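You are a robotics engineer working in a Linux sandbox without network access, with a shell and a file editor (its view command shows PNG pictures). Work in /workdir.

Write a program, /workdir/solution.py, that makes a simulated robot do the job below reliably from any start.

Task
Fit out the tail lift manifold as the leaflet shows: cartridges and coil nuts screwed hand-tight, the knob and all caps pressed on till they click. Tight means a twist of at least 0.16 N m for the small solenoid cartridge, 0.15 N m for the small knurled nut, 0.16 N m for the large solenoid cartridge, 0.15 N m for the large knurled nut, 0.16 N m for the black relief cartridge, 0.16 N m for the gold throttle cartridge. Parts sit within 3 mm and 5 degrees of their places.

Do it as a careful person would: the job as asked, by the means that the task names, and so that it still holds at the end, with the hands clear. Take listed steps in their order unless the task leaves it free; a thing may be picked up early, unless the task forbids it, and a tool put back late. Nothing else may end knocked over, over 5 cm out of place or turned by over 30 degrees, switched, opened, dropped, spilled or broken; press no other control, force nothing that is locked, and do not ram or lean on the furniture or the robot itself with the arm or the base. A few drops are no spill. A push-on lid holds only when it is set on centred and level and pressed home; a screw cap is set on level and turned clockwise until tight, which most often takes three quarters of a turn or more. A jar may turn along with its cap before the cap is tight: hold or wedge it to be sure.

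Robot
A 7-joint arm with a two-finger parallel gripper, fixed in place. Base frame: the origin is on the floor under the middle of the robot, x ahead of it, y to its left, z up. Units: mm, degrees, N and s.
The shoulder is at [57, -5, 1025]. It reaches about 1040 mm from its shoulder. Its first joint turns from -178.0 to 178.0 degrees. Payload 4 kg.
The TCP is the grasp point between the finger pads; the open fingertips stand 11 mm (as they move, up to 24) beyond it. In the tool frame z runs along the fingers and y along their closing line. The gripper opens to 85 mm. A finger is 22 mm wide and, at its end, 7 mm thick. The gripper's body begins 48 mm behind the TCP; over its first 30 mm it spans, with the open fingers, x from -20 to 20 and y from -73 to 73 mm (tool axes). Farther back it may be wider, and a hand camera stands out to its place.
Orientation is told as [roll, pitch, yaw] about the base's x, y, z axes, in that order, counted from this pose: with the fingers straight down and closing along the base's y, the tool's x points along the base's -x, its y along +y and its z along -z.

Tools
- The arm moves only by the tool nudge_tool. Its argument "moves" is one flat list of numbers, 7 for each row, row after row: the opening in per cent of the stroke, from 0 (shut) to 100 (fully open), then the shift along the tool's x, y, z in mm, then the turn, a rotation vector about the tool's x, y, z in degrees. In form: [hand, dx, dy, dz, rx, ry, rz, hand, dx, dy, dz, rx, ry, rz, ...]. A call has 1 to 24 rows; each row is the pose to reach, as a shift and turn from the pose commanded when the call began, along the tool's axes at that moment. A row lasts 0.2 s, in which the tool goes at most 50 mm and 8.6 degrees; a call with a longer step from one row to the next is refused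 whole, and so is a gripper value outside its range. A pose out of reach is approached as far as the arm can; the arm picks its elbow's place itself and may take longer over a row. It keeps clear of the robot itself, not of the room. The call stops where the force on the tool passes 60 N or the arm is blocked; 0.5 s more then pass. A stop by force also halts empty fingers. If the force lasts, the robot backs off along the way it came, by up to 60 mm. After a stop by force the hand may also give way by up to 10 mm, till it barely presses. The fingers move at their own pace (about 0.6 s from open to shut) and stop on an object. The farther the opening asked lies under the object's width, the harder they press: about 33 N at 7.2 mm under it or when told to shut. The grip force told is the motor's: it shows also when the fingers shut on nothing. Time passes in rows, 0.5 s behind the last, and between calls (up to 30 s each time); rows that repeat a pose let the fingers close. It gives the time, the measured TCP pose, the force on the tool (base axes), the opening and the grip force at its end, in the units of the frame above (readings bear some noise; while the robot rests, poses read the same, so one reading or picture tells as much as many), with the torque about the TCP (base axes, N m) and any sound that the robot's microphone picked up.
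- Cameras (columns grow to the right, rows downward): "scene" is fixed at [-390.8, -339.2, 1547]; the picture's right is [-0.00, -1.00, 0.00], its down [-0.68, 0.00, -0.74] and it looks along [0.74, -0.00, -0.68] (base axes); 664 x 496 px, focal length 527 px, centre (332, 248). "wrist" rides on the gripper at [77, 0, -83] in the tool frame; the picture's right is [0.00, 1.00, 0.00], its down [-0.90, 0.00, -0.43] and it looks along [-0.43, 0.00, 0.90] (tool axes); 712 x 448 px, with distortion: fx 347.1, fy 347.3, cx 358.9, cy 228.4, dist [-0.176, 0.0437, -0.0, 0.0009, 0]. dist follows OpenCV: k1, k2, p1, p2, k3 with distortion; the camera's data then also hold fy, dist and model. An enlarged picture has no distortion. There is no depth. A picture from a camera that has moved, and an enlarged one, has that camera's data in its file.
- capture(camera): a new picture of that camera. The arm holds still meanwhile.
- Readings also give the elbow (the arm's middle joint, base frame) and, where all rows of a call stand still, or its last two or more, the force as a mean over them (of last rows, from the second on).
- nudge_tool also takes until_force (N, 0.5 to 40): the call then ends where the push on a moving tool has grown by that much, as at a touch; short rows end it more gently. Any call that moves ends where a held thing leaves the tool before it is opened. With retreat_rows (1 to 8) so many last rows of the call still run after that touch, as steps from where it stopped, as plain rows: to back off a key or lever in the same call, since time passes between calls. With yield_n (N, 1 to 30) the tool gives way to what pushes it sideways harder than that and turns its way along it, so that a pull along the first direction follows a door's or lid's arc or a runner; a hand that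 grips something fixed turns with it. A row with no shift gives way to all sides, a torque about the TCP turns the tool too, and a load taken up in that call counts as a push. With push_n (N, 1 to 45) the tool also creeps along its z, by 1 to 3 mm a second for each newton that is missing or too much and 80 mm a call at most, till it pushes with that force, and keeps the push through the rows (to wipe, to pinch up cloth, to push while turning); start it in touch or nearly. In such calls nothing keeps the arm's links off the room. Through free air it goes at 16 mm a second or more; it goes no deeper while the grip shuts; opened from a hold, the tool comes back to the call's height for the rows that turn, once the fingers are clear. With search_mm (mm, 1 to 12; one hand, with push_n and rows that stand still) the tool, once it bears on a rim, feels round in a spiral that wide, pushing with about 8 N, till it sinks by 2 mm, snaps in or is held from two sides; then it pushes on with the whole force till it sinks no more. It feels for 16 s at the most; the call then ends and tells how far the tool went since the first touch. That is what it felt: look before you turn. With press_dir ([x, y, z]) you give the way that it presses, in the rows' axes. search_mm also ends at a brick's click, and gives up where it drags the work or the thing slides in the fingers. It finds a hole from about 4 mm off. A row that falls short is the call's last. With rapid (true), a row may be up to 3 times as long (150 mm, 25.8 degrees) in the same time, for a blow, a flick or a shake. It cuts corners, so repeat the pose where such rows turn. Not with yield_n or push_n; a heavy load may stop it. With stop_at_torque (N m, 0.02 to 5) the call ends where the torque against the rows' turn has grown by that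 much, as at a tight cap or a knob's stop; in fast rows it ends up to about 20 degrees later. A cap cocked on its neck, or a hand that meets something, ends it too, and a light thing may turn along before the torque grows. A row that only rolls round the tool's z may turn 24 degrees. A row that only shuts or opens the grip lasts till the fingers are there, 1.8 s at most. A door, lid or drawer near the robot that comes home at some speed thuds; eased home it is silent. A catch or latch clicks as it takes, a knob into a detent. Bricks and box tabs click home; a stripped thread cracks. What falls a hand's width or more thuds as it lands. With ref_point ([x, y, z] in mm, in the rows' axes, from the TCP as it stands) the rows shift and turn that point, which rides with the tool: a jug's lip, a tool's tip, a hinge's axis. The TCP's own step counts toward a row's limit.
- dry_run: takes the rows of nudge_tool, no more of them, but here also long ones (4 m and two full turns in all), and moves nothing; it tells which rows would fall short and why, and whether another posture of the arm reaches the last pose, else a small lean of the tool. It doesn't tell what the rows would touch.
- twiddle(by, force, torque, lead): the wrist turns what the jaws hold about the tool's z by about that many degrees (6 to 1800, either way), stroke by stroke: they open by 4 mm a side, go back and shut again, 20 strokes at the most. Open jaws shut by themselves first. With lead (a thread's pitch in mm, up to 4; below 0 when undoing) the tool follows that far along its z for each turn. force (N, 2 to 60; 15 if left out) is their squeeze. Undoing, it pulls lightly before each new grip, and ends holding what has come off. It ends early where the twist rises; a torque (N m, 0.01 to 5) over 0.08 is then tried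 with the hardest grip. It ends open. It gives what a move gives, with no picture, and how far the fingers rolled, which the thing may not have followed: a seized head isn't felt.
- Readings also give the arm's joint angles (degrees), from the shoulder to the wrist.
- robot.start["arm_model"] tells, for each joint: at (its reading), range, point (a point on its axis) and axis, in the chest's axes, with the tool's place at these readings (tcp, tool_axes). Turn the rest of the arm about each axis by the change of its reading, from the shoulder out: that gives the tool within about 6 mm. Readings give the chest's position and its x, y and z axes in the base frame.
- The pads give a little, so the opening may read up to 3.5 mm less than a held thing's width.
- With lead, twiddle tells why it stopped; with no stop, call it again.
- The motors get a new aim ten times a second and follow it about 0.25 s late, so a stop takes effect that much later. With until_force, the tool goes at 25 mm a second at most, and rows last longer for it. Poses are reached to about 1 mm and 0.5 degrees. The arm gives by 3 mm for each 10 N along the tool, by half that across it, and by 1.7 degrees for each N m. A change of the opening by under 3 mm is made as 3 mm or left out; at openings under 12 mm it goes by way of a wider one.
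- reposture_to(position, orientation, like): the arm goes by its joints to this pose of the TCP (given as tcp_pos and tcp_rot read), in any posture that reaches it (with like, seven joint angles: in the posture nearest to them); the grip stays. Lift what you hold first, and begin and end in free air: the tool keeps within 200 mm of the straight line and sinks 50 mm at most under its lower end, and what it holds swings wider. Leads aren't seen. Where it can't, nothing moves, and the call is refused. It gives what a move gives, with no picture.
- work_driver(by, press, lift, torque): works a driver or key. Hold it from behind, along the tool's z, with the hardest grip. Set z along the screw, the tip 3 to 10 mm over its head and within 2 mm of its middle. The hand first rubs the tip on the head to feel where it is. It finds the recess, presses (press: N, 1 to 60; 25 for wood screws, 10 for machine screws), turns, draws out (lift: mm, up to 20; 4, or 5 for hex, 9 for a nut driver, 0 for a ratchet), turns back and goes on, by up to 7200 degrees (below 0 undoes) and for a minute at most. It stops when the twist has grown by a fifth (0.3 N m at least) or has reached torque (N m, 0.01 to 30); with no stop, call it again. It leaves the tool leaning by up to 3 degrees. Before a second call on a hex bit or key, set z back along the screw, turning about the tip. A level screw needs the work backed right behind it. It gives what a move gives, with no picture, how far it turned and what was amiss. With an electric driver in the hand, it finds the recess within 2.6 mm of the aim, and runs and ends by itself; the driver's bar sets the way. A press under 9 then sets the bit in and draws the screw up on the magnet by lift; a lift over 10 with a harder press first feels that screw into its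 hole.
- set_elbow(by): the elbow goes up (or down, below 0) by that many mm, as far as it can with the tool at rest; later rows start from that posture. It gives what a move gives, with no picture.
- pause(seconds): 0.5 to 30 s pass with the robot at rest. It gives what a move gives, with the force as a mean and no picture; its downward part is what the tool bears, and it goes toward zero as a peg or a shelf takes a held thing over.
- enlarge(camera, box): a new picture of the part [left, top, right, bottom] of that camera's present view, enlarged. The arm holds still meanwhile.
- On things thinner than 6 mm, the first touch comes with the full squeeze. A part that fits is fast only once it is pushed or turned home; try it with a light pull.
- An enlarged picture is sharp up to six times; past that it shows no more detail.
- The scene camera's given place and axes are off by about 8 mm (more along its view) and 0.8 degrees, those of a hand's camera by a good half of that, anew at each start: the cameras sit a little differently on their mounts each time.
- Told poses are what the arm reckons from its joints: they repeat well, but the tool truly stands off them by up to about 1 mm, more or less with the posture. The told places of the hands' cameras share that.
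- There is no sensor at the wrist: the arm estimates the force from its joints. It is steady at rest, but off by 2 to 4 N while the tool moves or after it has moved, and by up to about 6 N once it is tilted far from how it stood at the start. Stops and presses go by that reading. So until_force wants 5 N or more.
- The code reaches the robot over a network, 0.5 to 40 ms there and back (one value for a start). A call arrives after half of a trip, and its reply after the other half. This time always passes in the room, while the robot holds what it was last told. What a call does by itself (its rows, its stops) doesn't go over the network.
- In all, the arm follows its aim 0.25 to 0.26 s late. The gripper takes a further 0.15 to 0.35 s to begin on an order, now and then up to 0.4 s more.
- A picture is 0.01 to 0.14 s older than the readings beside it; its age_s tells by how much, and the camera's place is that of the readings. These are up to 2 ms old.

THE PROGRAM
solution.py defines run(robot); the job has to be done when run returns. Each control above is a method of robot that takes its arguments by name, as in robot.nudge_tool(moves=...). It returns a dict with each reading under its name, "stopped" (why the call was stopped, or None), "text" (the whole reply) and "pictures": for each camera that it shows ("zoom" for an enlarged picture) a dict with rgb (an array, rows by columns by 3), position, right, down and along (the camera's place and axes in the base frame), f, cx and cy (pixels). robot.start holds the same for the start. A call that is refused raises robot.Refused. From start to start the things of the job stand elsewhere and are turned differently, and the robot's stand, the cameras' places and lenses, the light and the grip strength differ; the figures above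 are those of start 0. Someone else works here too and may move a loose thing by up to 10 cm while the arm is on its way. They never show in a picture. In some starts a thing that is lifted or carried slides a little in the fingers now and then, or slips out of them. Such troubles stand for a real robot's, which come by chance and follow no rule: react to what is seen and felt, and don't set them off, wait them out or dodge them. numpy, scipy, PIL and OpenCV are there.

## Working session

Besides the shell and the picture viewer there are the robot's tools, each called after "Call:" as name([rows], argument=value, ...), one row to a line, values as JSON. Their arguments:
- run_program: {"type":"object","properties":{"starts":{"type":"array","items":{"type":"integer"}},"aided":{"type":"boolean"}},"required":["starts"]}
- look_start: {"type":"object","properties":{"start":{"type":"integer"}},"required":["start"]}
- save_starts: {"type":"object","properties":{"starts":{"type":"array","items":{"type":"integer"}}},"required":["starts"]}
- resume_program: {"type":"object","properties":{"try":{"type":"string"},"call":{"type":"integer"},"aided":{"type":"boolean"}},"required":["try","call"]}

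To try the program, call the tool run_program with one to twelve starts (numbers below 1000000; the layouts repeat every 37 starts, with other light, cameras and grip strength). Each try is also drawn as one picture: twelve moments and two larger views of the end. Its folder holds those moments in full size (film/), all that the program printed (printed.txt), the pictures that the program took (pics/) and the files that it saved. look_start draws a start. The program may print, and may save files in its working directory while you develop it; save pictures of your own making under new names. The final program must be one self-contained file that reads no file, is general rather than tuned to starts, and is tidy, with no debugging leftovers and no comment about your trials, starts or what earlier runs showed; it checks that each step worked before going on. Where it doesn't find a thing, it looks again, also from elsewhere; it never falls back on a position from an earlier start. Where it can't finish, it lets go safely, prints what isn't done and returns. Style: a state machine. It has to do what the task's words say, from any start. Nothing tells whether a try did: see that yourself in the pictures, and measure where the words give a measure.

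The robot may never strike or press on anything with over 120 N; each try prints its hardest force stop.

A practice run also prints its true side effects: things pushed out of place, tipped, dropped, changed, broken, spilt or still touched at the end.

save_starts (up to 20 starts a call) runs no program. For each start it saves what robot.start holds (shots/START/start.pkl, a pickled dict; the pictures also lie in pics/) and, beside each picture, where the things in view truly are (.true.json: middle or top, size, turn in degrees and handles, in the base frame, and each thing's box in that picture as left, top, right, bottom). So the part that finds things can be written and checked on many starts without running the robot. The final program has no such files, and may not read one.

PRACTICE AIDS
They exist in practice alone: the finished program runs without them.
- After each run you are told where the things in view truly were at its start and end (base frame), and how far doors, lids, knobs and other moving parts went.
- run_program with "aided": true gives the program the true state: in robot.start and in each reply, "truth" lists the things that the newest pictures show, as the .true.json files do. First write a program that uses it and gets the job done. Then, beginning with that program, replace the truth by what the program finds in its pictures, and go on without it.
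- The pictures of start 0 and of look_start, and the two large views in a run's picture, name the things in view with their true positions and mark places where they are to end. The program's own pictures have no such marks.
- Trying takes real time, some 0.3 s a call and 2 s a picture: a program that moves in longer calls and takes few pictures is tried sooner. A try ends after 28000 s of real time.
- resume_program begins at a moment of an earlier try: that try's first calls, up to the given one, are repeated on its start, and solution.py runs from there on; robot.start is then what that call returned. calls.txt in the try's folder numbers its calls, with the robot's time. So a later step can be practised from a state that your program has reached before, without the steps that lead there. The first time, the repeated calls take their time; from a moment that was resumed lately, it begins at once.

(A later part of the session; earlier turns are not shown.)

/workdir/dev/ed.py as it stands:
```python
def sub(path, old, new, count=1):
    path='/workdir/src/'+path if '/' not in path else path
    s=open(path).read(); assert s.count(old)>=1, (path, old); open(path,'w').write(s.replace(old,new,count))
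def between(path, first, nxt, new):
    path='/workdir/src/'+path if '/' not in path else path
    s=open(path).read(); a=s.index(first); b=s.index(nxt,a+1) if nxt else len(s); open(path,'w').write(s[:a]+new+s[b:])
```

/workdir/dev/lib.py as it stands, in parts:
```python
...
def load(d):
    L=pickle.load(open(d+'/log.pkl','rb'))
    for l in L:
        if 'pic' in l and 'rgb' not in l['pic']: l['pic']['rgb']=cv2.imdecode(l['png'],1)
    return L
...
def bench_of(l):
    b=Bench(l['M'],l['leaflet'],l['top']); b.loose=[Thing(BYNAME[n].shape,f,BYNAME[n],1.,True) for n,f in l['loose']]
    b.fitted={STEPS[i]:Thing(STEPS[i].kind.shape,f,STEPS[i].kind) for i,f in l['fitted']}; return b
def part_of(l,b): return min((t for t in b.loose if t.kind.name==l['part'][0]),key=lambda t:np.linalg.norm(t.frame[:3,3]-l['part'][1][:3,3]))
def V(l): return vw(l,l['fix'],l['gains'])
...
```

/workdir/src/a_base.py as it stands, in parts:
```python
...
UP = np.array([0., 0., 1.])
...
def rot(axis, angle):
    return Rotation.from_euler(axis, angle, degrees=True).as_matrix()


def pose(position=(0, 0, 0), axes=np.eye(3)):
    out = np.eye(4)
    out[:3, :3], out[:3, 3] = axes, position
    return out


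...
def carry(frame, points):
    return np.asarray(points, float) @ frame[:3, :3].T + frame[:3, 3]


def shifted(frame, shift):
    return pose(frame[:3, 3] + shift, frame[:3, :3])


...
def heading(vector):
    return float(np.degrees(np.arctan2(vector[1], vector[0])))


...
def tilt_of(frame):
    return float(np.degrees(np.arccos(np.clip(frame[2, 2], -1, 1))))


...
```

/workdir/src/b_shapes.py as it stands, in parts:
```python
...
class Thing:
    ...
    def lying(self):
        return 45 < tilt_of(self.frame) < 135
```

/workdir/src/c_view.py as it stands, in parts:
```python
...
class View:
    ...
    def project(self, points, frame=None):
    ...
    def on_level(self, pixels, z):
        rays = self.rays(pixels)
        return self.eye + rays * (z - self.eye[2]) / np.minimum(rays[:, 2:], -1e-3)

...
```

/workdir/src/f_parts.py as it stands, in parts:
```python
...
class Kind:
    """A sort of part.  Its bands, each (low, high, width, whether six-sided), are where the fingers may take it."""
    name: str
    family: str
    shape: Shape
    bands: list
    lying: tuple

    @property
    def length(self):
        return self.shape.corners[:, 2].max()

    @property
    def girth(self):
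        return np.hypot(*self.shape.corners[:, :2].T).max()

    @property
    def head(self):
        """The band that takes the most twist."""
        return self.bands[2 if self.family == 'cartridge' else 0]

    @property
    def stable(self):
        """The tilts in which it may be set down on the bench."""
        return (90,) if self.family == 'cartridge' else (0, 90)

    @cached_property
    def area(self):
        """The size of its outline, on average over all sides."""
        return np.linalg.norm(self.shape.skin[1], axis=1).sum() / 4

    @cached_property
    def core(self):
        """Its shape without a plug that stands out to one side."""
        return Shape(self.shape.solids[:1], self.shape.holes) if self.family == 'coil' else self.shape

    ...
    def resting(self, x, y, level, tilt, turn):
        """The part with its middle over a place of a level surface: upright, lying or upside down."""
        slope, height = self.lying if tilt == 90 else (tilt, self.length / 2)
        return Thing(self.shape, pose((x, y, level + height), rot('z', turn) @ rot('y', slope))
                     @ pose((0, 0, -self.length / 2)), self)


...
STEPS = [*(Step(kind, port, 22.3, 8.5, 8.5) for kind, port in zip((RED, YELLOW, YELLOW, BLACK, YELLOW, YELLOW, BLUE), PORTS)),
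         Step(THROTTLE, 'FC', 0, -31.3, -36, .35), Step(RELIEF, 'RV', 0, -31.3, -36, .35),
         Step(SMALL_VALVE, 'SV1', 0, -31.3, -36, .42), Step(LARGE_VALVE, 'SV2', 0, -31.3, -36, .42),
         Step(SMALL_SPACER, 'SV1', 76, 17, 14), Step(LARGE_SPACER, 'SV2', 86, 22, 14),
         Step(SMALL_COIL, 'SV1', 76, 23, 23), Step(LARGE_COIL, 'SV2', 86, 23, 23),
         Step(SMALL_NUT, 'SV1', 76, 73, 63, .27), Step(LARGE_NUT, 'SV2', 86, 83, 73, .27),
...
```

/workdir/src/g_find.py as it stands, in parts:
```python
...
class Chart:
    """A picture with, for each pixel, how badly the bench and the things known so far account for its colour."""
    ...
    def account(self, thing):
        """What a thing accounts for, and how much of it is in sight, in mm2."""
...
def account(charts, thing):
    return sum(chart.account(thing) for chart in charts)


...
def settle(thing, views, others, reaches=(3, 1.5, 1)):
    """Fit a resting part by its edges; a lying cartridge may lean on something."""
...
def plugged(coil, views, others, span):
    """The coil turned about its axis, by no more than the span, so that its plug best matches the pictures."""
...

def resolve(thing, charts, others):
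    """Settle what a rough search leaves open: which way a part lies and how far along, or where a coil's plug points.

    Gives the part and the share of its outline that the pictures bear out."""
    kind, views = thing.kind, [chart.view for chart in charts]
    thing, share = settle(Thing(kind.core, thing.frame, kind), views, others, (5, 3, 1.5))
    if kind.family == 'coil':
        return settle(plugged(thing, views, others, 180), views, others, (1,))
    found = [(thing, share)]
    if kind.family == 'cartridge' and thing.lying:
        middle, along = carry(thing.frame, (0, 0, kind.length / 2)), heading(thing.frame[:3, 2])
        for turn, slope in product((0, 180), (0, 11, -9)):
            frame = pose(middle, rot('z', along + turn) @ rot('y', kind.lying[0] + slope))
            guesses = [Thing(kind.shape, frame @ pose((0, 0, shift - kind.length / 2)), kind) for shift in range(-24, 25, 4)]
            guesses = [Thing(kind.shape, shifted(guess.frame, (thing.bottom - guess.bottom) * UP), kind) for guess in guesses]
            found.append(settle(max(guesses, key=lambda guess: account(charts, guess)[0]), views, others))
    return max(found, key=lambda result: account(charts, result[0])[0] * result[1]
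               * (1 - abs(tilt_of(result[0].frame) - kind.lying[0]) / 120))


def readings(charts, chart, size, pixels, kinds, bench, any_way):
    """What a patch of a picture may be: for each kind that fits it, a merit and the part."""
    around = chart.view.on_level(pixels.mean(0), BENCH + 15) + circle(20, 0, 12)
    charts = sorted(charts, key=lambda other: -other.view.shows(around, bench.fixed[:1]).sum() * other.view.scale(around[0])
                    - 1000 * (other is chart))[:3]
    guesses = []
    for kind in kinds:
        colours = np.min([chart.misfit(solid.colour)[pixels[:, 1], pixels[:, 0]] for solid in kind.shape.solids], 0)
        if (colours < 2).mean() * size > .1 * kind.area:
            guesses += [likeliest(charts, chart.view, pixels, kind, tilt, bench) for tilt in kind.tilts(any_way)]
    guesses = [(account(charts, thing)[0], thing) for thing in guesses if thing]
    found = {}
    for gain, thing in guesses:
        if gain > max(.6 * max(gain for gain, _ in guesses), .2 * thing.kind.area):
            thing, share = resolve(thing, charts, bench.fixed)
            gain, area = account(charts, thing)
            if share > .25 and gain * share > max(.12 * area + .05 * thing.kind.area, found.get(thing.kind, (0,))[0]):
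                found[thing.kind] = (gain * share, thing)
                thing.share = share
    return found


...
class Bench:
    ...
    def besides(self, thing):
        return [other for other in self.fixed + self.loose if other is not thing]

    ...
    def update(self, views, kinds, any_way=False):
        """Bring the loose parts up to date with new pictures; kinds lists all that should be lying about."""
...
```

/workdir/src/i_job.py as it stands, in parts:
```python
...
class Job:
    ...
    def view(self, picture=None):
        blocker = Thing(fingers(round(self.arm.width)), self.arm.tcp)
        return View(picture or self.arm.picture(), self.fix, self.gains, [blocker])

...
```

```bash
cd /workdir && cat dev/ed.py dev/faults.sh dev/show.sh dev/pics.py tmp/top.py tmp/t_res.py dev/build.sh; ls runs | tr '\n' ' '
```

```text
def sub(path, old, new, count=1):
    path='/workdir/src/'+path if '/' not in path else path
    s=open(path).read(); assert s.count(old)>=1, (path, old); open(path,'w').write(s.replace(old,new,count))
def between(path, first, nxt, new):
    path='/workdir/src/'+path if '/' not in path else path
    s=open(path).read(); a=s.index(first); b=s.index(nxt,a+1) if nxt else len(s); open(path,'w').write(s[:a]+new+s[b:])
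#!/bin/bash
# faults of runs: faults.sh 017
for d in /workdir/runs/$1_start${2:-*}; do echo "== $(basename $d)"; grep -n -E '^[a-z].*: |Traceback|Error' $d/out.txt | cut -c1-150 | awk -F: '{k=$2 $3; if (k!=p) {if (n>1) print "      x" n; print; n=0}; n++; p=k} END {if (n>1) print "      x" n}'; done
#!/bin/bash
# show.sh run_start from to
sed -n "$2,$3p" /workdir/runs/$1/out.txt | sed -e "s/{'until_force': /uf/; s/{'stop_at_torque': /sat/; s/}//; s/  */ /g; s/ nudge / /; s/ real=.*//" -e 's/ j\[[^]]*\]//' | cut -c1-${4:-150}
"""pics.py out.png run:idx,idx ... ; draws believed loose parts (red), current part (blue), fixed (none)"""
exec(open('/workdir/dev/lib.py').read())
ims=[]; W=int(os.environ.get('W',534)); C=int(os.environ.get('C',3))
for arg in sys.argv[2:]:
    run,idx=arg.split(':'); L=load('/workdir/runs/'+run)
    for i in map(int,idx.split(',')):
        l=L[i]; v=vw(l,l['fix'],l['gains']); im=bgr(v,float(os.environ.get('G',1)))
        if not os.environ.get('RAW'):
            for n,f in l['loose'] or []: draw(im,v,Thing(BYNAME[n].shape,f))
            if l['part']:
                k=BYNAME[l['part'][0]]; draw(im,v,Thing(k.shape,l['tcp']@inverse(l['hold']) if l['held'] else l['part'][1]),(255,0,0))
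        cv2.putText(im,f"{run[-7:]} {i} {l['tag']}",(5,22),0,.7,(255,0,255),2)
        ims.append(cv2.resize(im,(W,W*448//712),interpolation=cv2.INTER_AREA))
        if l['part'] and os.environ.get('T'):
            print(i,l['part'][0],'belief',carry(l['part'][1],BYNAME[l['part'][0]].shape.middle),[(t['centre'],t['yaw'],t['tilt']) for t in l['truth'] or [] if t['name']==l['part'][0]])
while len(ims)%C: ims.append(ims[0]*0)
cv2.imwrite(sys.argv[1],np.vstack([np.hstack(ims[i:i+C]) for i in range(0,len(ims),C)]))
exec(open('/workdir/dev/lib.py').read())
ims=[]
for arg in sys.argv[1:]:
    run,i=arg.split(':'); L=load('/workdir/runs/'+run); l=L[int(i)]; b=bench_of(l); Mi=inverse(b.manifold)
    im=np.full((520,1200,3),255,np.uint8); px=lambda p:np.c_[carry(Mi,p)[:,0]+640,260-carry(Mi,p)[:,1]]
    g=np.array(list(product(range(-640,560,4),range(-260,260,4),(0,)))); o=beyond(b.top,carry(b.manifold,g))>0
    dots(im,px(carry(b.manifold,g[o])),(200,200,200),2.5)
    for t in b.fixed: dots(im,px(t.cloud),(120,120,120),.8)
    for t in b.loose:
        dots(im,px(t.cloud),(0,0,255),.8); p=px(t.middle[None])[0]; cv2.putText(im,''.join(w[:2] for w in t.kind.name.split()),(int(p[0])+12,int(p[1])-12),0,.4,(255,0,0),1)
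    dots(im,px(np.array([[57.,-5,0]])),(0,160,0),8); print(px(np.array([[57.,-5,0]]))-[640,260])
    ims.append(im)
cv2.imwrite('/workdir/tmp/a.png',np.vstack(ims))
exec(open('/workdir/dev/lib.py').read())
for k in (THROTTLE,RELIEF,SMALL_VALVE,LARGE_VALVE): print(k.name,k.resting(0,0,BENCH,90,0).bottom)
fam=sys.argv[2]
for d in sorted(glob.glob('/workdir/runs/%s'%sys.argv[1])):
    L=load(d); n={}
    for i,l in enumerate(L):
        if l['tag']=='approach' and l['zoom'] is None and BYNAME[l['part'][0]].family==fam:
            n[l['part'][0]]=n.get(l['part'][0],0)+1
            if n[l['part'][0]]>2: continue
            b=bench_of(l); p=part_of(l,b); v=V(l); o=b.besides(p); t0=time.time()
            r,share=resolve(p,[Chart(w,b.top,o) for w in [v]+[V(L[i+1])]*(L[i+1]['zoom'] is not None)],o)
            tr=[t for t in l['truth'] if t['name']==p.kind.name]
            if not tr: continue
            T=true_thing(tr[0]); ax=0 if fam=='coil' else 2
            print(d[-6:],i,p.kind.name[:12],'err',(r.middle-T.middle).round(1),'yaw %.1f (prior %.0f) tilt %.1f/%d share %.2f %.1fs'%(wrap(heading(r.frame[:3,ax])-heading(T.frame[:3,ax])),wrap(heading(p.frame[:3,ax])-heading(T.frame[:3,ax])),tilt_of(r.frame),tr[0]['tilt'],share,time.time()-t0))
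#!/bin/bash
# usage: build.sh [dev files...]  -> solution.py from src/*.py plus dev extras
cd /workdir; python dev/lint.py; cat src/[a-z]_*.py "$@" > solution.py; python -c "import ast;ast.parse(open('solution.py').read())" && wc -l solution.py
003_start0 004_start0 005_start0 006_start0 007_start0 008_start0 009_start0 010_start0 011_start0 011_start1 011_start2 012_start2 013_start10 013_start13 013_start17 013_start21 013_start26 013_start29 013_start3 013_start33 013_start5 013_start8 014_start0 015_start0 016_start0 017_start0 017_start1 017_start2 017_start3 017_start4 017_start6 018_start4 019_start4 020_start0 020_start1 020_start10 020_start21 020_start3 020_start4 020_start5 020_start8 
```

```bash
cd /workdir && dev/faults.sh 020 | cut -c1-200 | head -70
```

```text
== 020_start0
== 020_start1
410:Traceback (most recent call last):
421:NameError: name 'space' is not defined. Did you mean: 'self.space'?
== 020_start10
== 020_start21
== 020_start3
159:yellow port cap at B1: the part is not to be made out in the fingers
185:yellow port cap at B1: the yellow port cap is no longer there
266:yellow port cap at B1: the yellow port cap is not on its place
387:yellow port cap at A2: the yellow port cap has slipped out of the fingers
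451:yellow port cap at B2: the yellow port cap lies where the hand cannot get at it
      x6
== 020_start4
811:Traceback (most recent call last):
822:NameError: name 'space' is not defined. Did you mean: 'self.space'?
== 020_start5
495:gold throttle cartridge at FC: the gold throttle cartridge lies where the hand cannot get at it
509:gold throttle cartridge at FC: the part lies where the hand cannot take it
== 020_start8
774:small valve coil at SV1: the arm finds no way there
```

```bash
cd /workdir && dev/show.sh 020_start3 138 275 170 | grep -v '^ lane'
```

```text
 c100 174s n1 p[263.33 -53.2 25. ] w37.2 F[-0.8 0.6 0.5] T-0.06 
 c101 175s n4 p[263.47 -52.07 -3.7 ] w37.2 F[-0.1 0.3 -0.5] T0.06 
 c102 177s n7 uf8 p[263.82 -51.86 -36.7 ] w37.2 F[-1.5 1.7 -0.3] T0.0 
 pic 31
 fit settle/take [ 0.14 -0.03 -0.07 0. 0. 0. ] share 0.99
 c104 178s n3 uf7 p[263.75 -52.07 -39.2 ] w37.2 F[-0.7 -0.8 0.5] T-0.03 
 c105 180s n1 p[263.68 -52. -38.7 ] w20.8 F[0.9 0.2 2.7] T0.05 
 c106 180s n2 uf20 p[263.54 -52. -31.1 ] w20.8 F[0.4 1. 0.2] T-0.12 
 c107 182s n2 p[263.82 -52. -14.9 ] w20.8 F[ 0.7 1.2 -3. ] T-0.06 
CARRY_OVER yellow port cap at B1 t=182
 c108 187s n24 p[-40.12 -34.74 64.3 ] w17.6 F[0. 0.9 0.4] T0.1 
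 c109 188s pause n0 p[-40.05 -34.67 64.7 ] w17.6 F[0.1 0.9 0.4] T0.12 
 pic 32
 pic 33
 fit measure_hold/carry_over [-0.31 -0.51 -0.13 0.02 -0.13 -0. ] share 0.17
 fit measure_hold/carry_over [-0.19 -0.43 -0.01 0.01 -0.07 -0. ] share 0.22
 fit measure_hold/carry_over [-1.68 -0.19 0.34 0.01 -1.14 0. ] share 0.25
 fit measure_hold/carry_over [-0.09 -0.05 -0.18 0. 0.01 0.01] share 0.22
 fit measure_hold/carry_over [-1.55 0.3 -3.74 -0.01 3.62 -0. ] share 0.27
 fit measure_hold/carry_over [-0.04 0.07 0. -0. 0.03 -0. ] share 0.25
yellow port cap at B1: the part is not to be made out in the fingers
RECOVER yellow port cap at B1 t=188
UNLOAD yellow port cap at B1 t=188
CARRY_OVER yellow port cap at B1 t=188
 c112 194s n24 p[280.22 -99.85 -7.4 ] w17.6 F[-0.3 1. 0. ] T-0.04 
 c113 195s pause n0 p[280.08 -99.85 -7.1 ] w17.6 F[-0.3 1. 0. ] T-0.04 
 pic 34
 pic 35
 fit measure_hold/carry_over [-0.01 0.1 -0.04 -0. 0.01 0. ] share 0.09
 fit measure_hold/carry_over [0.1 0.07 0.07 0. 0.02 0. ] share 0.07
 fit measure_hold/carry_over [-3.31 0.16 -1.69 -0. -0.74 0. ] share 0.26
 fit measure_hold/carry_over [-0.06 -0.07 0.04 0.01 -0.04 0. ] share 0.24
 fit measure_hold/carry_over [-2.86 0.13 -4.07 -0. 0.57 0. ] share 0.31
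 fit measure_hold/carry_over [-0.06 0.15 -0.05 -0. -0.01 -0. ] share 0.28
PUT_ASIDE yellow port cap at B1 t=195
 c116 198s n7 uf7 p[ 279.94 -100.13 -34.2 ] w17.6 F[-0.5 1.3 0.3] T0.03 
 c117 201s n15 uf6 p[280.22 -99.99 -45.7 ] w17.6 F[-0.8 2.1 0.5] T0.07 STOP 13: touch 
 c118 202s n1 p[280.43 -99.92 -44.7 ] w30.4 F[0.3 1. 2.2] T-0.01 
 c119 203s n6 p[ 280.01 -100.2 20.7 ] w30.4 F[ 0.8 0.8 -1.7] T-0.22 
CHOOSE yellow port cap at B1 t=203
 plan yellow port cap at [ 280. -100. -59.5] tilt 0 tooltilt 0 phi 0 tip [-0. 0. 3.38] w 21 open 37 cost 6.1 aside False
APPROACH yellow port cap at B1 t=203
 c120 205s n2 p[ 279.73 -100.2 25.7 ] w67.2 F[-0.4 0.6 0.3] T-0.11 
 c121 206s pause n0 p[ 279.73 -100.2 25.3 ] w67.2 F[-0.3 0.6 0.3] T-0.12 
 pic 36
yellow port cap at B1: the yellow port cap is no longer there
RECOVER yellow port cap at B1 t=206
 c123 208s n4 p[279.8 -99.56 55.4 ] w67.2 F[0.2 0. 0.3] T-0.21 
CHOOSE yellow port cap at B1 t=208
SEEK yellow port cap at B1 t=208
 c124 209s n1 p[279.87 -99.49 55.5 ] w85.2 F[0.1 0. 0.3] T-0.22 
 c125 211s n7 p[ 329.12 -126.44 153.9 ] w85.2 F[-1.3 2.1 0.5] T-0.01 
 c126 212s pause n0 p[ 329.19 -126.37 153.5 ] w85.2 F[-1.3 2.1 0.6] T-0.01 
 pic 37
 c128 214s n6 p[ 195.69 -130.09 154.4 ] w85.2 F[ 0.2 -0.1 -1.2] T0.02 
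 c129 215s pause n0 p[ 195.98 -130.08 154.2 ] w85.2 F[ 0.2 -0.1 -1.2] T0.02 
 pic 38
CHOOSE yellow port cap at B1 t=215
 plan yellow port cap at [ 233.46 -115.57 -57.61] tilt 90 tooltilt 37 phi 53 tip [-0.27 -0. 3.65] w 21 open 37 cost 45.9 aside False
APPROACH yellow port cap at B1 t=215
EXAMINE yellow port cap at B1 t=215
 c131 222s n8 p[ 271.26 -113.65 32.2 ] w85.2 F[ 0.2 1.7 -0.2] T-0.17 
 c132 223s pause n0 p[ 271.12 -113.51 32.4 ] w85.2 F[ 0.3 1.6 -0.1] T-0.17 
 pic 39
 pic 40
 fit settle/examine [-0.16 -0.59 -0.01 0. 0. -3.54] share 0.18
 hollow 0.44660194174757284
CHOOSE yellow port cap at B1 t=223
 plan yellow port cap at [ 233.59 -116.16 -57.62] tilt 90 tooltilt 37 phi 53 tip [-0.27 -0. 6.53] w 21 open 37 cost 44.8 aside False
APPROACH yellow port cap at B1 t=223
 c135 227s n8 p[ 244.74 -110.5 27.7 ] w67.2 F[ 0. -0.4 -0.5] T-0.2 
 c136 228s pause n0 p[ 244.81 -110.57 27.4 ] w67.2 F[ 0. -0.3 -0.5] T-0.21 
 pic 41
 pic 42
 fit settle/approach [ 0.2 -0.38 -0.08 -0. -0. -2.42] share 0.42
TAKE yellow port cap at B1 t=228
 c139 230s n1 p[ 244.81 -110.57 27.6 ] w37.2 F[ 0. -0.2 -0.5] T-0.2 
 c140 232s n4 p[ 242.83 -111.71 -2.4 ] w37.2 F[-1.2 -0.5 1.4] T-0.24 
 c141 234s n7 uf8 p[ 242.83 -111.42 -35.8 ] w37.2 F[-0.2 0.4 0.9] T-0.25 
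 pic 43
 fit settle/take [-1.74 0.2 -0.02 0. -0. -1.19] share 0.36
 c143 235s n3 uf7 p[ 240.92 -112.35 -38.3 ] w37.2 F[-0.3 -1.1 0.8] T-0.13 
 c144 236s n1 p[ 241.06 -112.2 -38. ] w17.2 F[-0.7 -0.9 1.3] T-0.17 
 c145 237s n2 uf20 p[ 241.14 -112.27 -30.2 ] w17.2 F[ 0.2 -1.6 -0.6] T-0.36 
 c146 238s n2 p[ 242.69 -111.99 -13.8 ] w17.2 F[ 0.5 -1. -0.9] T-0.21 
CARRY_OVER yellow port cap at B1 t=238
 c147 244s n24 p[-20.11 -33.51 57.8 ] w17.2 F[ 1.1 -0.6 -0.3] T-0.12 
 c148 245s n1 p[-20.25 -33.93 57.6 ] w17.2 F[ 1. -0.1 -1.2] T-0.13 
 c149 246s pause n0 p[-20.18 -33.86 57.6 ] w17.2 F[ 1. -0.1 -1.2] T-0.11 
 pic 44
 pic 45
 fit measure_hold/carry_over [ 0.13 0.3 -0. 0. -0.05 0.01] share 0.59
 fit measure_hold/carry_over [ 0.14 -0.02 -0.08 0. -0.27 -0. ] share 0.62
 fit measure_hold/carry_over [ 0.13 0.3 -0.1 0. 0.17 0.01] share 0.59
 fit measure_hold/carry_over [ 0.15 -0.03 -0.04 0. -0.25 0. ] share 0.60
 fit measure_hold/carry_over [ 0.05 0.26 -0.2 -0. 0.7 0. ] share 0.60
 fit measure_hold/carry_over [ 0.09 0. 0.01 -0. -0.15 0. ] share 0.63
 fit sighted/carry_over [-0.21 0.02 -0.34 -0.01 0. 0.01] share 0.86
SET_ON yellow port cap at B1 t=246
 c152 247s n3 p[-19.96 -34.92 46.9 ] w17.2 F[ 0.6 -0.2 -1. ] T-0.18 
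 c153 249s n11 uf7 p[-20.18 -34. 41.8 ] w17.2 F[ 1. -0.3 1.2] T-0.27 STOP 7: touch 
 c154 266s n3 {'push_n': 10, 'search_mm': 3 p[-15.16 -32.79 40.8 ] w17.2 F[ 1.8 -0.9 6.2] T-0.4 
 c155 273s n3 {'push_n': 10, 'search_mm': 3 p[ -3.35 -30.44 32.9 ] w17.2 F[-1.2 -1.7 0.5] T-0.19 STOP 3: it sank and bears again, or is held from two sides 
 c156 276s n17 uf16 p[ -3.71 -30.66 33.1 ] w16.8 F[-1.7 0. 0. ] T-0.32 STOP 12: touch 
 c157 277s n1 p[ -5.12 -30.09 32.7 ] w31.2 F[-1.3 0.4 -1.4] T-0.43 
 c158 279s n6 p[ -4.34 -30.16 74.7 ] w31.2 F[-0.1 0.2 -1.5] T-0.43 
PRESS yellow port cap at B1 t=279
 c159 284s n20 p[-39.48 -34.38 83.8 ] w31.2 F[-0.5 0.9 -0.6] T0.09 
 c160 285s n1 p[-39.48 -34.38 83.8 ] w0.0 F[-0.5 0.9 -0.6] T0.1 
 c161 287s n6 uf8 p[-39.69 -34.31 57.7 ] w0.0 F[-0.3 0.5 -1. ] T0.08 
 c162 291s n19 uf40 p[-39.98 -34.45 45.8 ] w0.0 F[-4.7 4.9 15.9] T0.09 
 c163 292s n5 p[-40.12 -34.31 80.9 ] w0.0 F[-2.5 1. -1. ] T-0.2 
INSPECT yellow port cap at B1 t=292
 c164 294s n1 p[-40.33 -34.1 80.7 ] w85.2 F[-1.6 1.2 -0.5] T-0.08 
 pic 46
 fit sighted/gauge [-0.14 -0.13 -0.16 -0.01 0.03 -0.01] share 0.84
 pic 47
 gauge None proof False
 c167 300s n24 p[-77.68 -73.4 93.2 ] w85.2 F[0.7 0.6 0.1] T-0.23 
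 c168 302s n10 p[ -7.3 -90.06 80.5 ] w85.2 F[ 1.6 -0.7 0.2] T0.15 
 c169 304s pause n0 p[ -7.37 -90.13 80.3 ] w85.2 F[ 1.6 -0.7 0.2] T0.15 
 pic 48
 fit sighted/gauge [ 0.51 0.13 -0.34 0. -0.02 0.01] share 0.84
 pic 49
 gauge None proof False
yellow port cap at B1: the yellow port cap is not on its place
RECOVER yellow port cap at B1 t=304
 c172 305s n4 p[ -6.95 -90.41 110.4 ] w85.2 F[ 0.8 -0.7 -1.3] T-0.21 
CHOOSE yellow port cap at B1 t=305
SEEK yellow port cap at B1 t=305
 c173 306s n1 p[ -7.02 -90.48 110.1 ] w85.2 F[ 0.8 -0.7 -1.4] T-0.18 
 c174 311s n24 p[ -0.55 -116.99 107.3 ] w85.2 F[0.9 2.3 0. ] T-0.26 
 c175 314s n11 p[ 27.95 -67.03 154. ] w85.2 F[0. 0.9 0.1] T-0.09 
 c176 315s pause n0 p[ 27.95 -67.17 153.9 ] w85.2 F[0.1 0.9 0. ] T-0.11 
 pic 50
```

```bash
cd /workdir && export OMP_NUM_THREADS=1 OPENBLAS_NUM_THREADS=1 && T=1 W=400 C=3 python dev/pics.py tmp/a.png 020_start3:31,32,33,37,39,40,42,44,45
```

```text
31 yellow port cap belief [ 229.01 -559.99  749.43] [([229.0, -559.0, 748.0], 45.0, 0), ([485.0, -330.0, 825.0], -121.0, 0)]
32 yellow port cap belief [ 229.01 -559.99  749.43] [([454.0, -357.0, 899.0], 111.0, 3), ([485.0, -330.0, 825.0], -121.0, 0)]
33 yellow port cap belief [ 229.01 -559.99  749.43] [([454.0, -357.0, 899.0], 111.0, 3), ([485.0, -330.0, 825.0], -121.0, 0)]
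37 yellow port cap belief [ 183.65 -537.64  748.5 ] [([206.0, -492.0, 750.0], -100.0, 87), ([485.0, -330.0, 825.0], -121.0, 0)]
39 yellow port cap belief [ 205.61 -493.75  750.39] [([206.0, -492.0, 750.0], -100.0, 87), ([485.0, -330.0, 825.0], -121.0, 0)]
40 yellow port cap belief [ 205.61 -493.75  750.39] [([206.0, -492.0, 750.0], -100.0, 87), ([485.0, -330.0, 825.0], -121.0, 0)]
42 yellow port cap belief [ 205.1  -493.42  750.38] [([206.0, -492.0, 750.0], -100.0, 87), ([485.0, -330.0, 825.0], -121.0, 0)]
44 yellow port cap belief [ 206.08 -491.17  750.19] [([457.0, -358.0, 856.0], -135.0, 90), ([485.0, -330.0, 825.0], -121.0, 0)]
45 yellow port cap belief [ 206.08 -491.17  750.19] [([457.0, -358.0, 856.0], -135.0, 90), ([485.0, -330.0, 825.0], -121.0, 0)]
```

View /workdir/tmp/a.png

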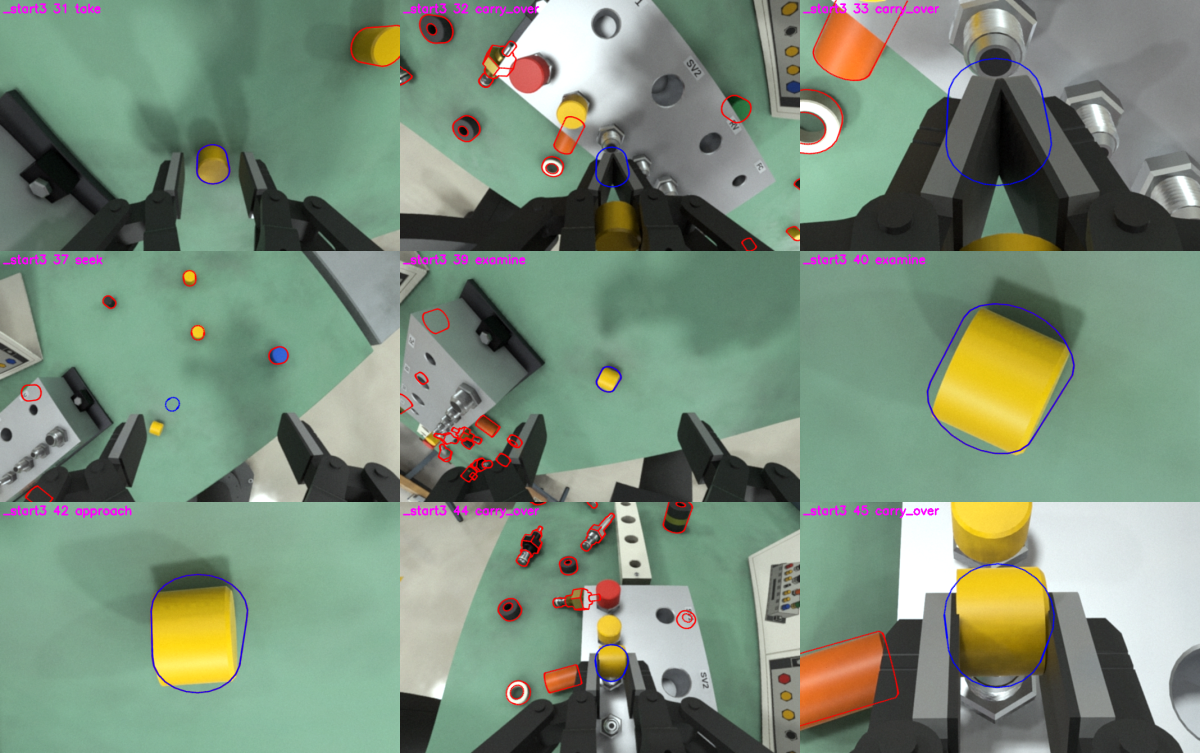

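```bash
cd /workdir && export OMP_NUM_THREADS=1 OPENBLAS_NUM_THREADS=1 && cp -r src src_020 && cat > tmp/e1.py <<'EOF'
exec(open('/workdir/dev/ed.py').read())
between('g_find.py','def resolve(','def readings(','''def postures(thing, view):
    """The ways in which a part might rest where a picture shows it."""
    kind = thing.kind
    for tilt, turn in [(0, 0), *product((90,), range(0, 180, 20))]:
        height = carry(kind.resting(0, 0, thing.bottom, tilt, turn).frame, (0, 0, kind.length / 2))[2]
        x, y, _ = view.on_level(view.project(thing.middle), height)[0]
        yield Thing(kind.core, kind.resting(x, y, thing.bottom, tilt, turn).frame, kind)


def resolve(thing, charts, others, any_way=False):
    """Settle what a rough search leaves open: which way a part lies and how far along, or where a coil's plug points.

    Gives the part and the share of its outline that the pictures bear out."""
    kind, views = thing.kind, [chart.view for chart in charts]
    thing, share = settle(Thing(kind.core, thing.frame, kind), views, others, (5, 3, 1.5))
    found = [(thing, share)]
    if kind.family == 'cartridge' and thing.lying:
        middle, along = carry(thing.frame, (0, 0, kind.length / 2)), heading(thing.frame[:3, 2])
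        for turn, slope in product((0, 180), (0, 11, -9)):
            frame = pose(middle, rot('z', along + turn) @ rot('y', kind.lying[0] + slope))
            guesses = [Thing(kind.shape, frame @ pose((0, 0, shift - kind.length / 2)), kind) for shift in range(-24, 25, 4)]
            guesses = [Thing(kind.shape, shifted(guess.frame, (thing.bottom - guess.bottom) * UP), kind) for guess in guesses]
            found.append(settle(max(guesses, key=lambda guess: account(charts, guess)[0]), views, others))
    elif kind.family != 'cartridge' and any_way and share < kind.likeness + .1:
        found += [settle(guess, views, others, (4, 2, 1.5)) for guess in postures(thing, views[0])]
    thing, share = max(found, key=lambda result: account(charts, result[0])[0] * result[1]
                       * (1 - abs(tilt_of(result[0].frame) - kind.lying[0]) / 120 * (kind.family == 'cartridge')))
    return settle(plugged(thing, views, others, 180), views, others, (1,)) if kind.family == 'coil' else (thing, share)


''')
sub('g_find.py',"thing, share = resolve(thing, charts, bench.fixed)","thing, share = resolve(thing, charts, bench.fixed, any_way)")
sub('f_parts.py','''    @cached_property
    def area(self):''','''    @property
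    def likeness(self):
        """The share of its outline that a picture bears out when its pose is right."""
        return .4 if self.family in ('cartridge', 'coil') else .7

    @cached_property
    def area(self):''')
EOF
python tmp/e1.py; cat > tmp/t2.py <<'EOF'
exec(open('/workdir/dev/lib.py').read())
L=load('/workdir/runs/020_start3')
for i in (39,41):
    l=L[i]; b=bench_of(l); p=part_of(l,b); o=b.besides(p); t0=time.time()
    r,s=resolve(p,[Chart(V(L[k]),b.top,o) for k in (i,i+1)],o,True)
    print(i,r.middle,tilt_of(r.frame),heading(r.frame[:3,2]),s,time.time()-t0,[(t['centre'],t['yaw'],t['tilt']) for t in l['truth'] if t['name']==p.kind.name])
for i,l in enumerate(L):
    if l['tag']=='seek': print(i,end=' ')
l=L[37]; b=bench_of(l); t0=time.time(); n=len(b.loose); b.update([V(L[37]),V(L[38])],[s.kind for s in STEPS[2:]],True); print([(t.kind.name,t.middle,tilt_of(t.frame),heading(t.frame[:3,2]),t.share) for t in b.loose[n:]],time.time()-t0)
EOF
python tmp/t2.py; dev/show.sh 020_start3 275 462 170 | grep -E '^[A-Za-z]|plan|share|pic' | tr '\n' '|' | cut -c1-4500
```

```text
39 [ 205.67 -492.76  750.42] 89.99999999999999 167.25709380761603 0.9638157894736842 1.514028549194336 [([206.0, -492.0, 750.0], -100.0, 87), ([485.0, -330.0, 825.0], -121.0, 0)]
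41 [ 206.19 -492.42  750.43] 89.99999999999999 -10.935879292708199 0.8910256410256411 1.0865297317504883 [([206.0, -492.0, 750.0], -100.0, 87), ([485.0, -330.0, 825.0], -121.0, 0)]
37 38 50 51 69 70 80 81 82 83 84 85 86 87 88 89 90 91 [('yellow port cap', array([ 205.51, -493.28,  750.43]), 89.99999999999999, 168.55428107656587, 0.9682539682539683)] 4.407371282577515
 pic 50| pic 51|CHOOSE yellow port cap at B1 t=318| plan yellow port cap at [386.71 -31. -59.41] tilt 0 tooltilt 0 phi 0 tip [0. 0. 3.37] w 21 open 37 cost 7.0 aside False|APPROACH yellow port cap at B1 t=318| pic 52| pic 53| fit settle/approach [ 0.01 -0.08 0.37 0. 0. 0. ] share 1.00|TAKE yellow port cap at B1 t=326| pic 54| fit settle/take [ 0.5 -0.04 -0.12 0. 0. 0. ] share 0.98|CARRY_OVER yellow port cap at B1 t=335| pic 55| pic 56| fit measure_hold/carry_over [-0.43 -1.31 -0.28 -0.1 -0.02 -0. ] share 0.89| fit measure_hold/carry_over [ 0.03 -0.01 -0.04 -0.09 -0.04 0. ] share 1.00| fit sighted/carry_over [ 0.42 0.36 0.04 -0. 0. -0.02] share 0.82|SET_ON yellow port cap at B1 t=344|INSPECT yellow port cap at B1 t=353| pic 57| fit sighted/gauge [ 0.16 -0.1 -0.09 -0.01 0.01 -0.01] share 0.83| pic 58|CHOOSE black port cap at M t=355| plan black port cap at [297.68 111.59 -59.77] tilt 0 tooltilt 15 phi 15 tip [ 0.23 -0.87 6.37] w 17 open 33 cost 17.9 aside False|APPROACH black port cap at M t=355| pic 59| pic 60| fit settle/approach [-0.05 0.04 -0.1 0. 0. 0. ] share 0.98|TAKE black port cap at M t=361| pic 61| fit settle/take [ 0.31 -0.1 -0.19 0. 0. 0. ] share 0.96|CARRY_OVER black port cap at M t=372| pic 62| pic 63| fit measure_hold/carry_over [-0.83 0.26 -0.48 0.01 -0.01 0.01] share 0.96| fit measure_hold/carry_over [-0.06 0.01 0.07 0.01 0.08 0.01] share 0.99| fit sighted/carry_over [-0.31 0.11 0.04 0. 0.01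 0.01] share 0.89|SET_ON black port cap at M t=381|PRESS black port cap at M t=390|INSPECT black port cap at M t=403| pic 64| fit sighted/gauge [-0.16 0.18 -0.07 -0.01 0.01 -0. ] share 0.85| pic 65|CHOOSE yellow port cap at A2 t=404| plan yellow port cap at [433.73 56. -59.51] tilt 0 tooltilt 15 phi 15 tip [ 0.47 -1.75 5.86] w 21 open 37 cost 14.2 aside False|APPROACH yellow port cap at A2 t=404| pic 66| pic 67| fit settle/approach [ 0.04 -0.02 0.31 0. 0. 0. ] share 1.00|TAKE yellow port cap at A2 t=410| pic 68| fit settle/take [ 0.48 -0.08 -0.09 0. 0. 0. ] share 0.92|CARRY_OVER yellow port cap at A2 t=420|yellow port cap at A2: the yellow port cap has slipped out of the fingers|RECOVER yellow port cap at A2 t=427|CHOOSE yellow port cap at A2 t=428|SEEK yellow port cap at A2 t=428| pic 69| pic 70|CHOOSE yellow port cap at A2 t=436| plan yellow port cap at [ 72.61 -162.79 -59.55] tilt 0 tooltilt 0 phi 0 tip [0. 0. 3.37] w 21 open 37 cost 6.1 aside False|APPROACH yellow port cap at A2 t=436|EXAMINE yellow port cap at A2 t=436| pic 71| pic 72| fit settle/examine [-0.16 -0.1 0.18 0. 0. 0. ] share 1.00|CHOOSE yellow port cap at A2 t=443| plan yellow port cap at [ 72.69 -162.93 -59.28] tilt 0 tooltilt 0 phi 0 tip [0. 0. 3.37] w 21 open 37 cost 6.1 aside False|APPROACH yellow port cap at A2 t=443| pic 73| pic 74| fit settle/approach [ 0.04 -0.04 0.35 0. 0. 0. ] share 1.00|TAKE yellow port cap at A2 t=447| pic 75| fit settle/take [ 0.39 -0.24 -0.24 0. 0. 0. ] share 0.96|CARRY_OVER yellow port cap at A2 t=457| pic 76| pic 77| fit measure_hold/carry_over [-0.09 -0.94 0.05 -0.16 0.32 -0. ] share 0.96| fit measure_hold/carry_over [ 0. -0.01 -0. -0.13 0. -0. ] share 1.00| fit sighted/carry_over [-0.12 0.02 -0.11 -0.01 -0.02 -0.04] share 0.79|SET_ON yellow port cap at A2 t=462|INSPECT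 yellow port cap at A2 t=471| pic 78| fit sighted/gauge [-0.17 -0.18 -0.07 -0.01 -0.02 -0.02] share 0.82| pic 79|CHOOSE yellow port cap at B2 t=473|MAKE_ROOM yellow port cap at B2 t=473|SHOVE yellow port cap at B2 t=473|yellow port cap at B2: the yellow port cap lies where the hand cannot get at it|RECOVER yellow port cap at B2 t=473|CHOOSE yellow port cap at B2 t=487|SEEK yellow port cap at B2 t=487| pic 80| pic 81|
```

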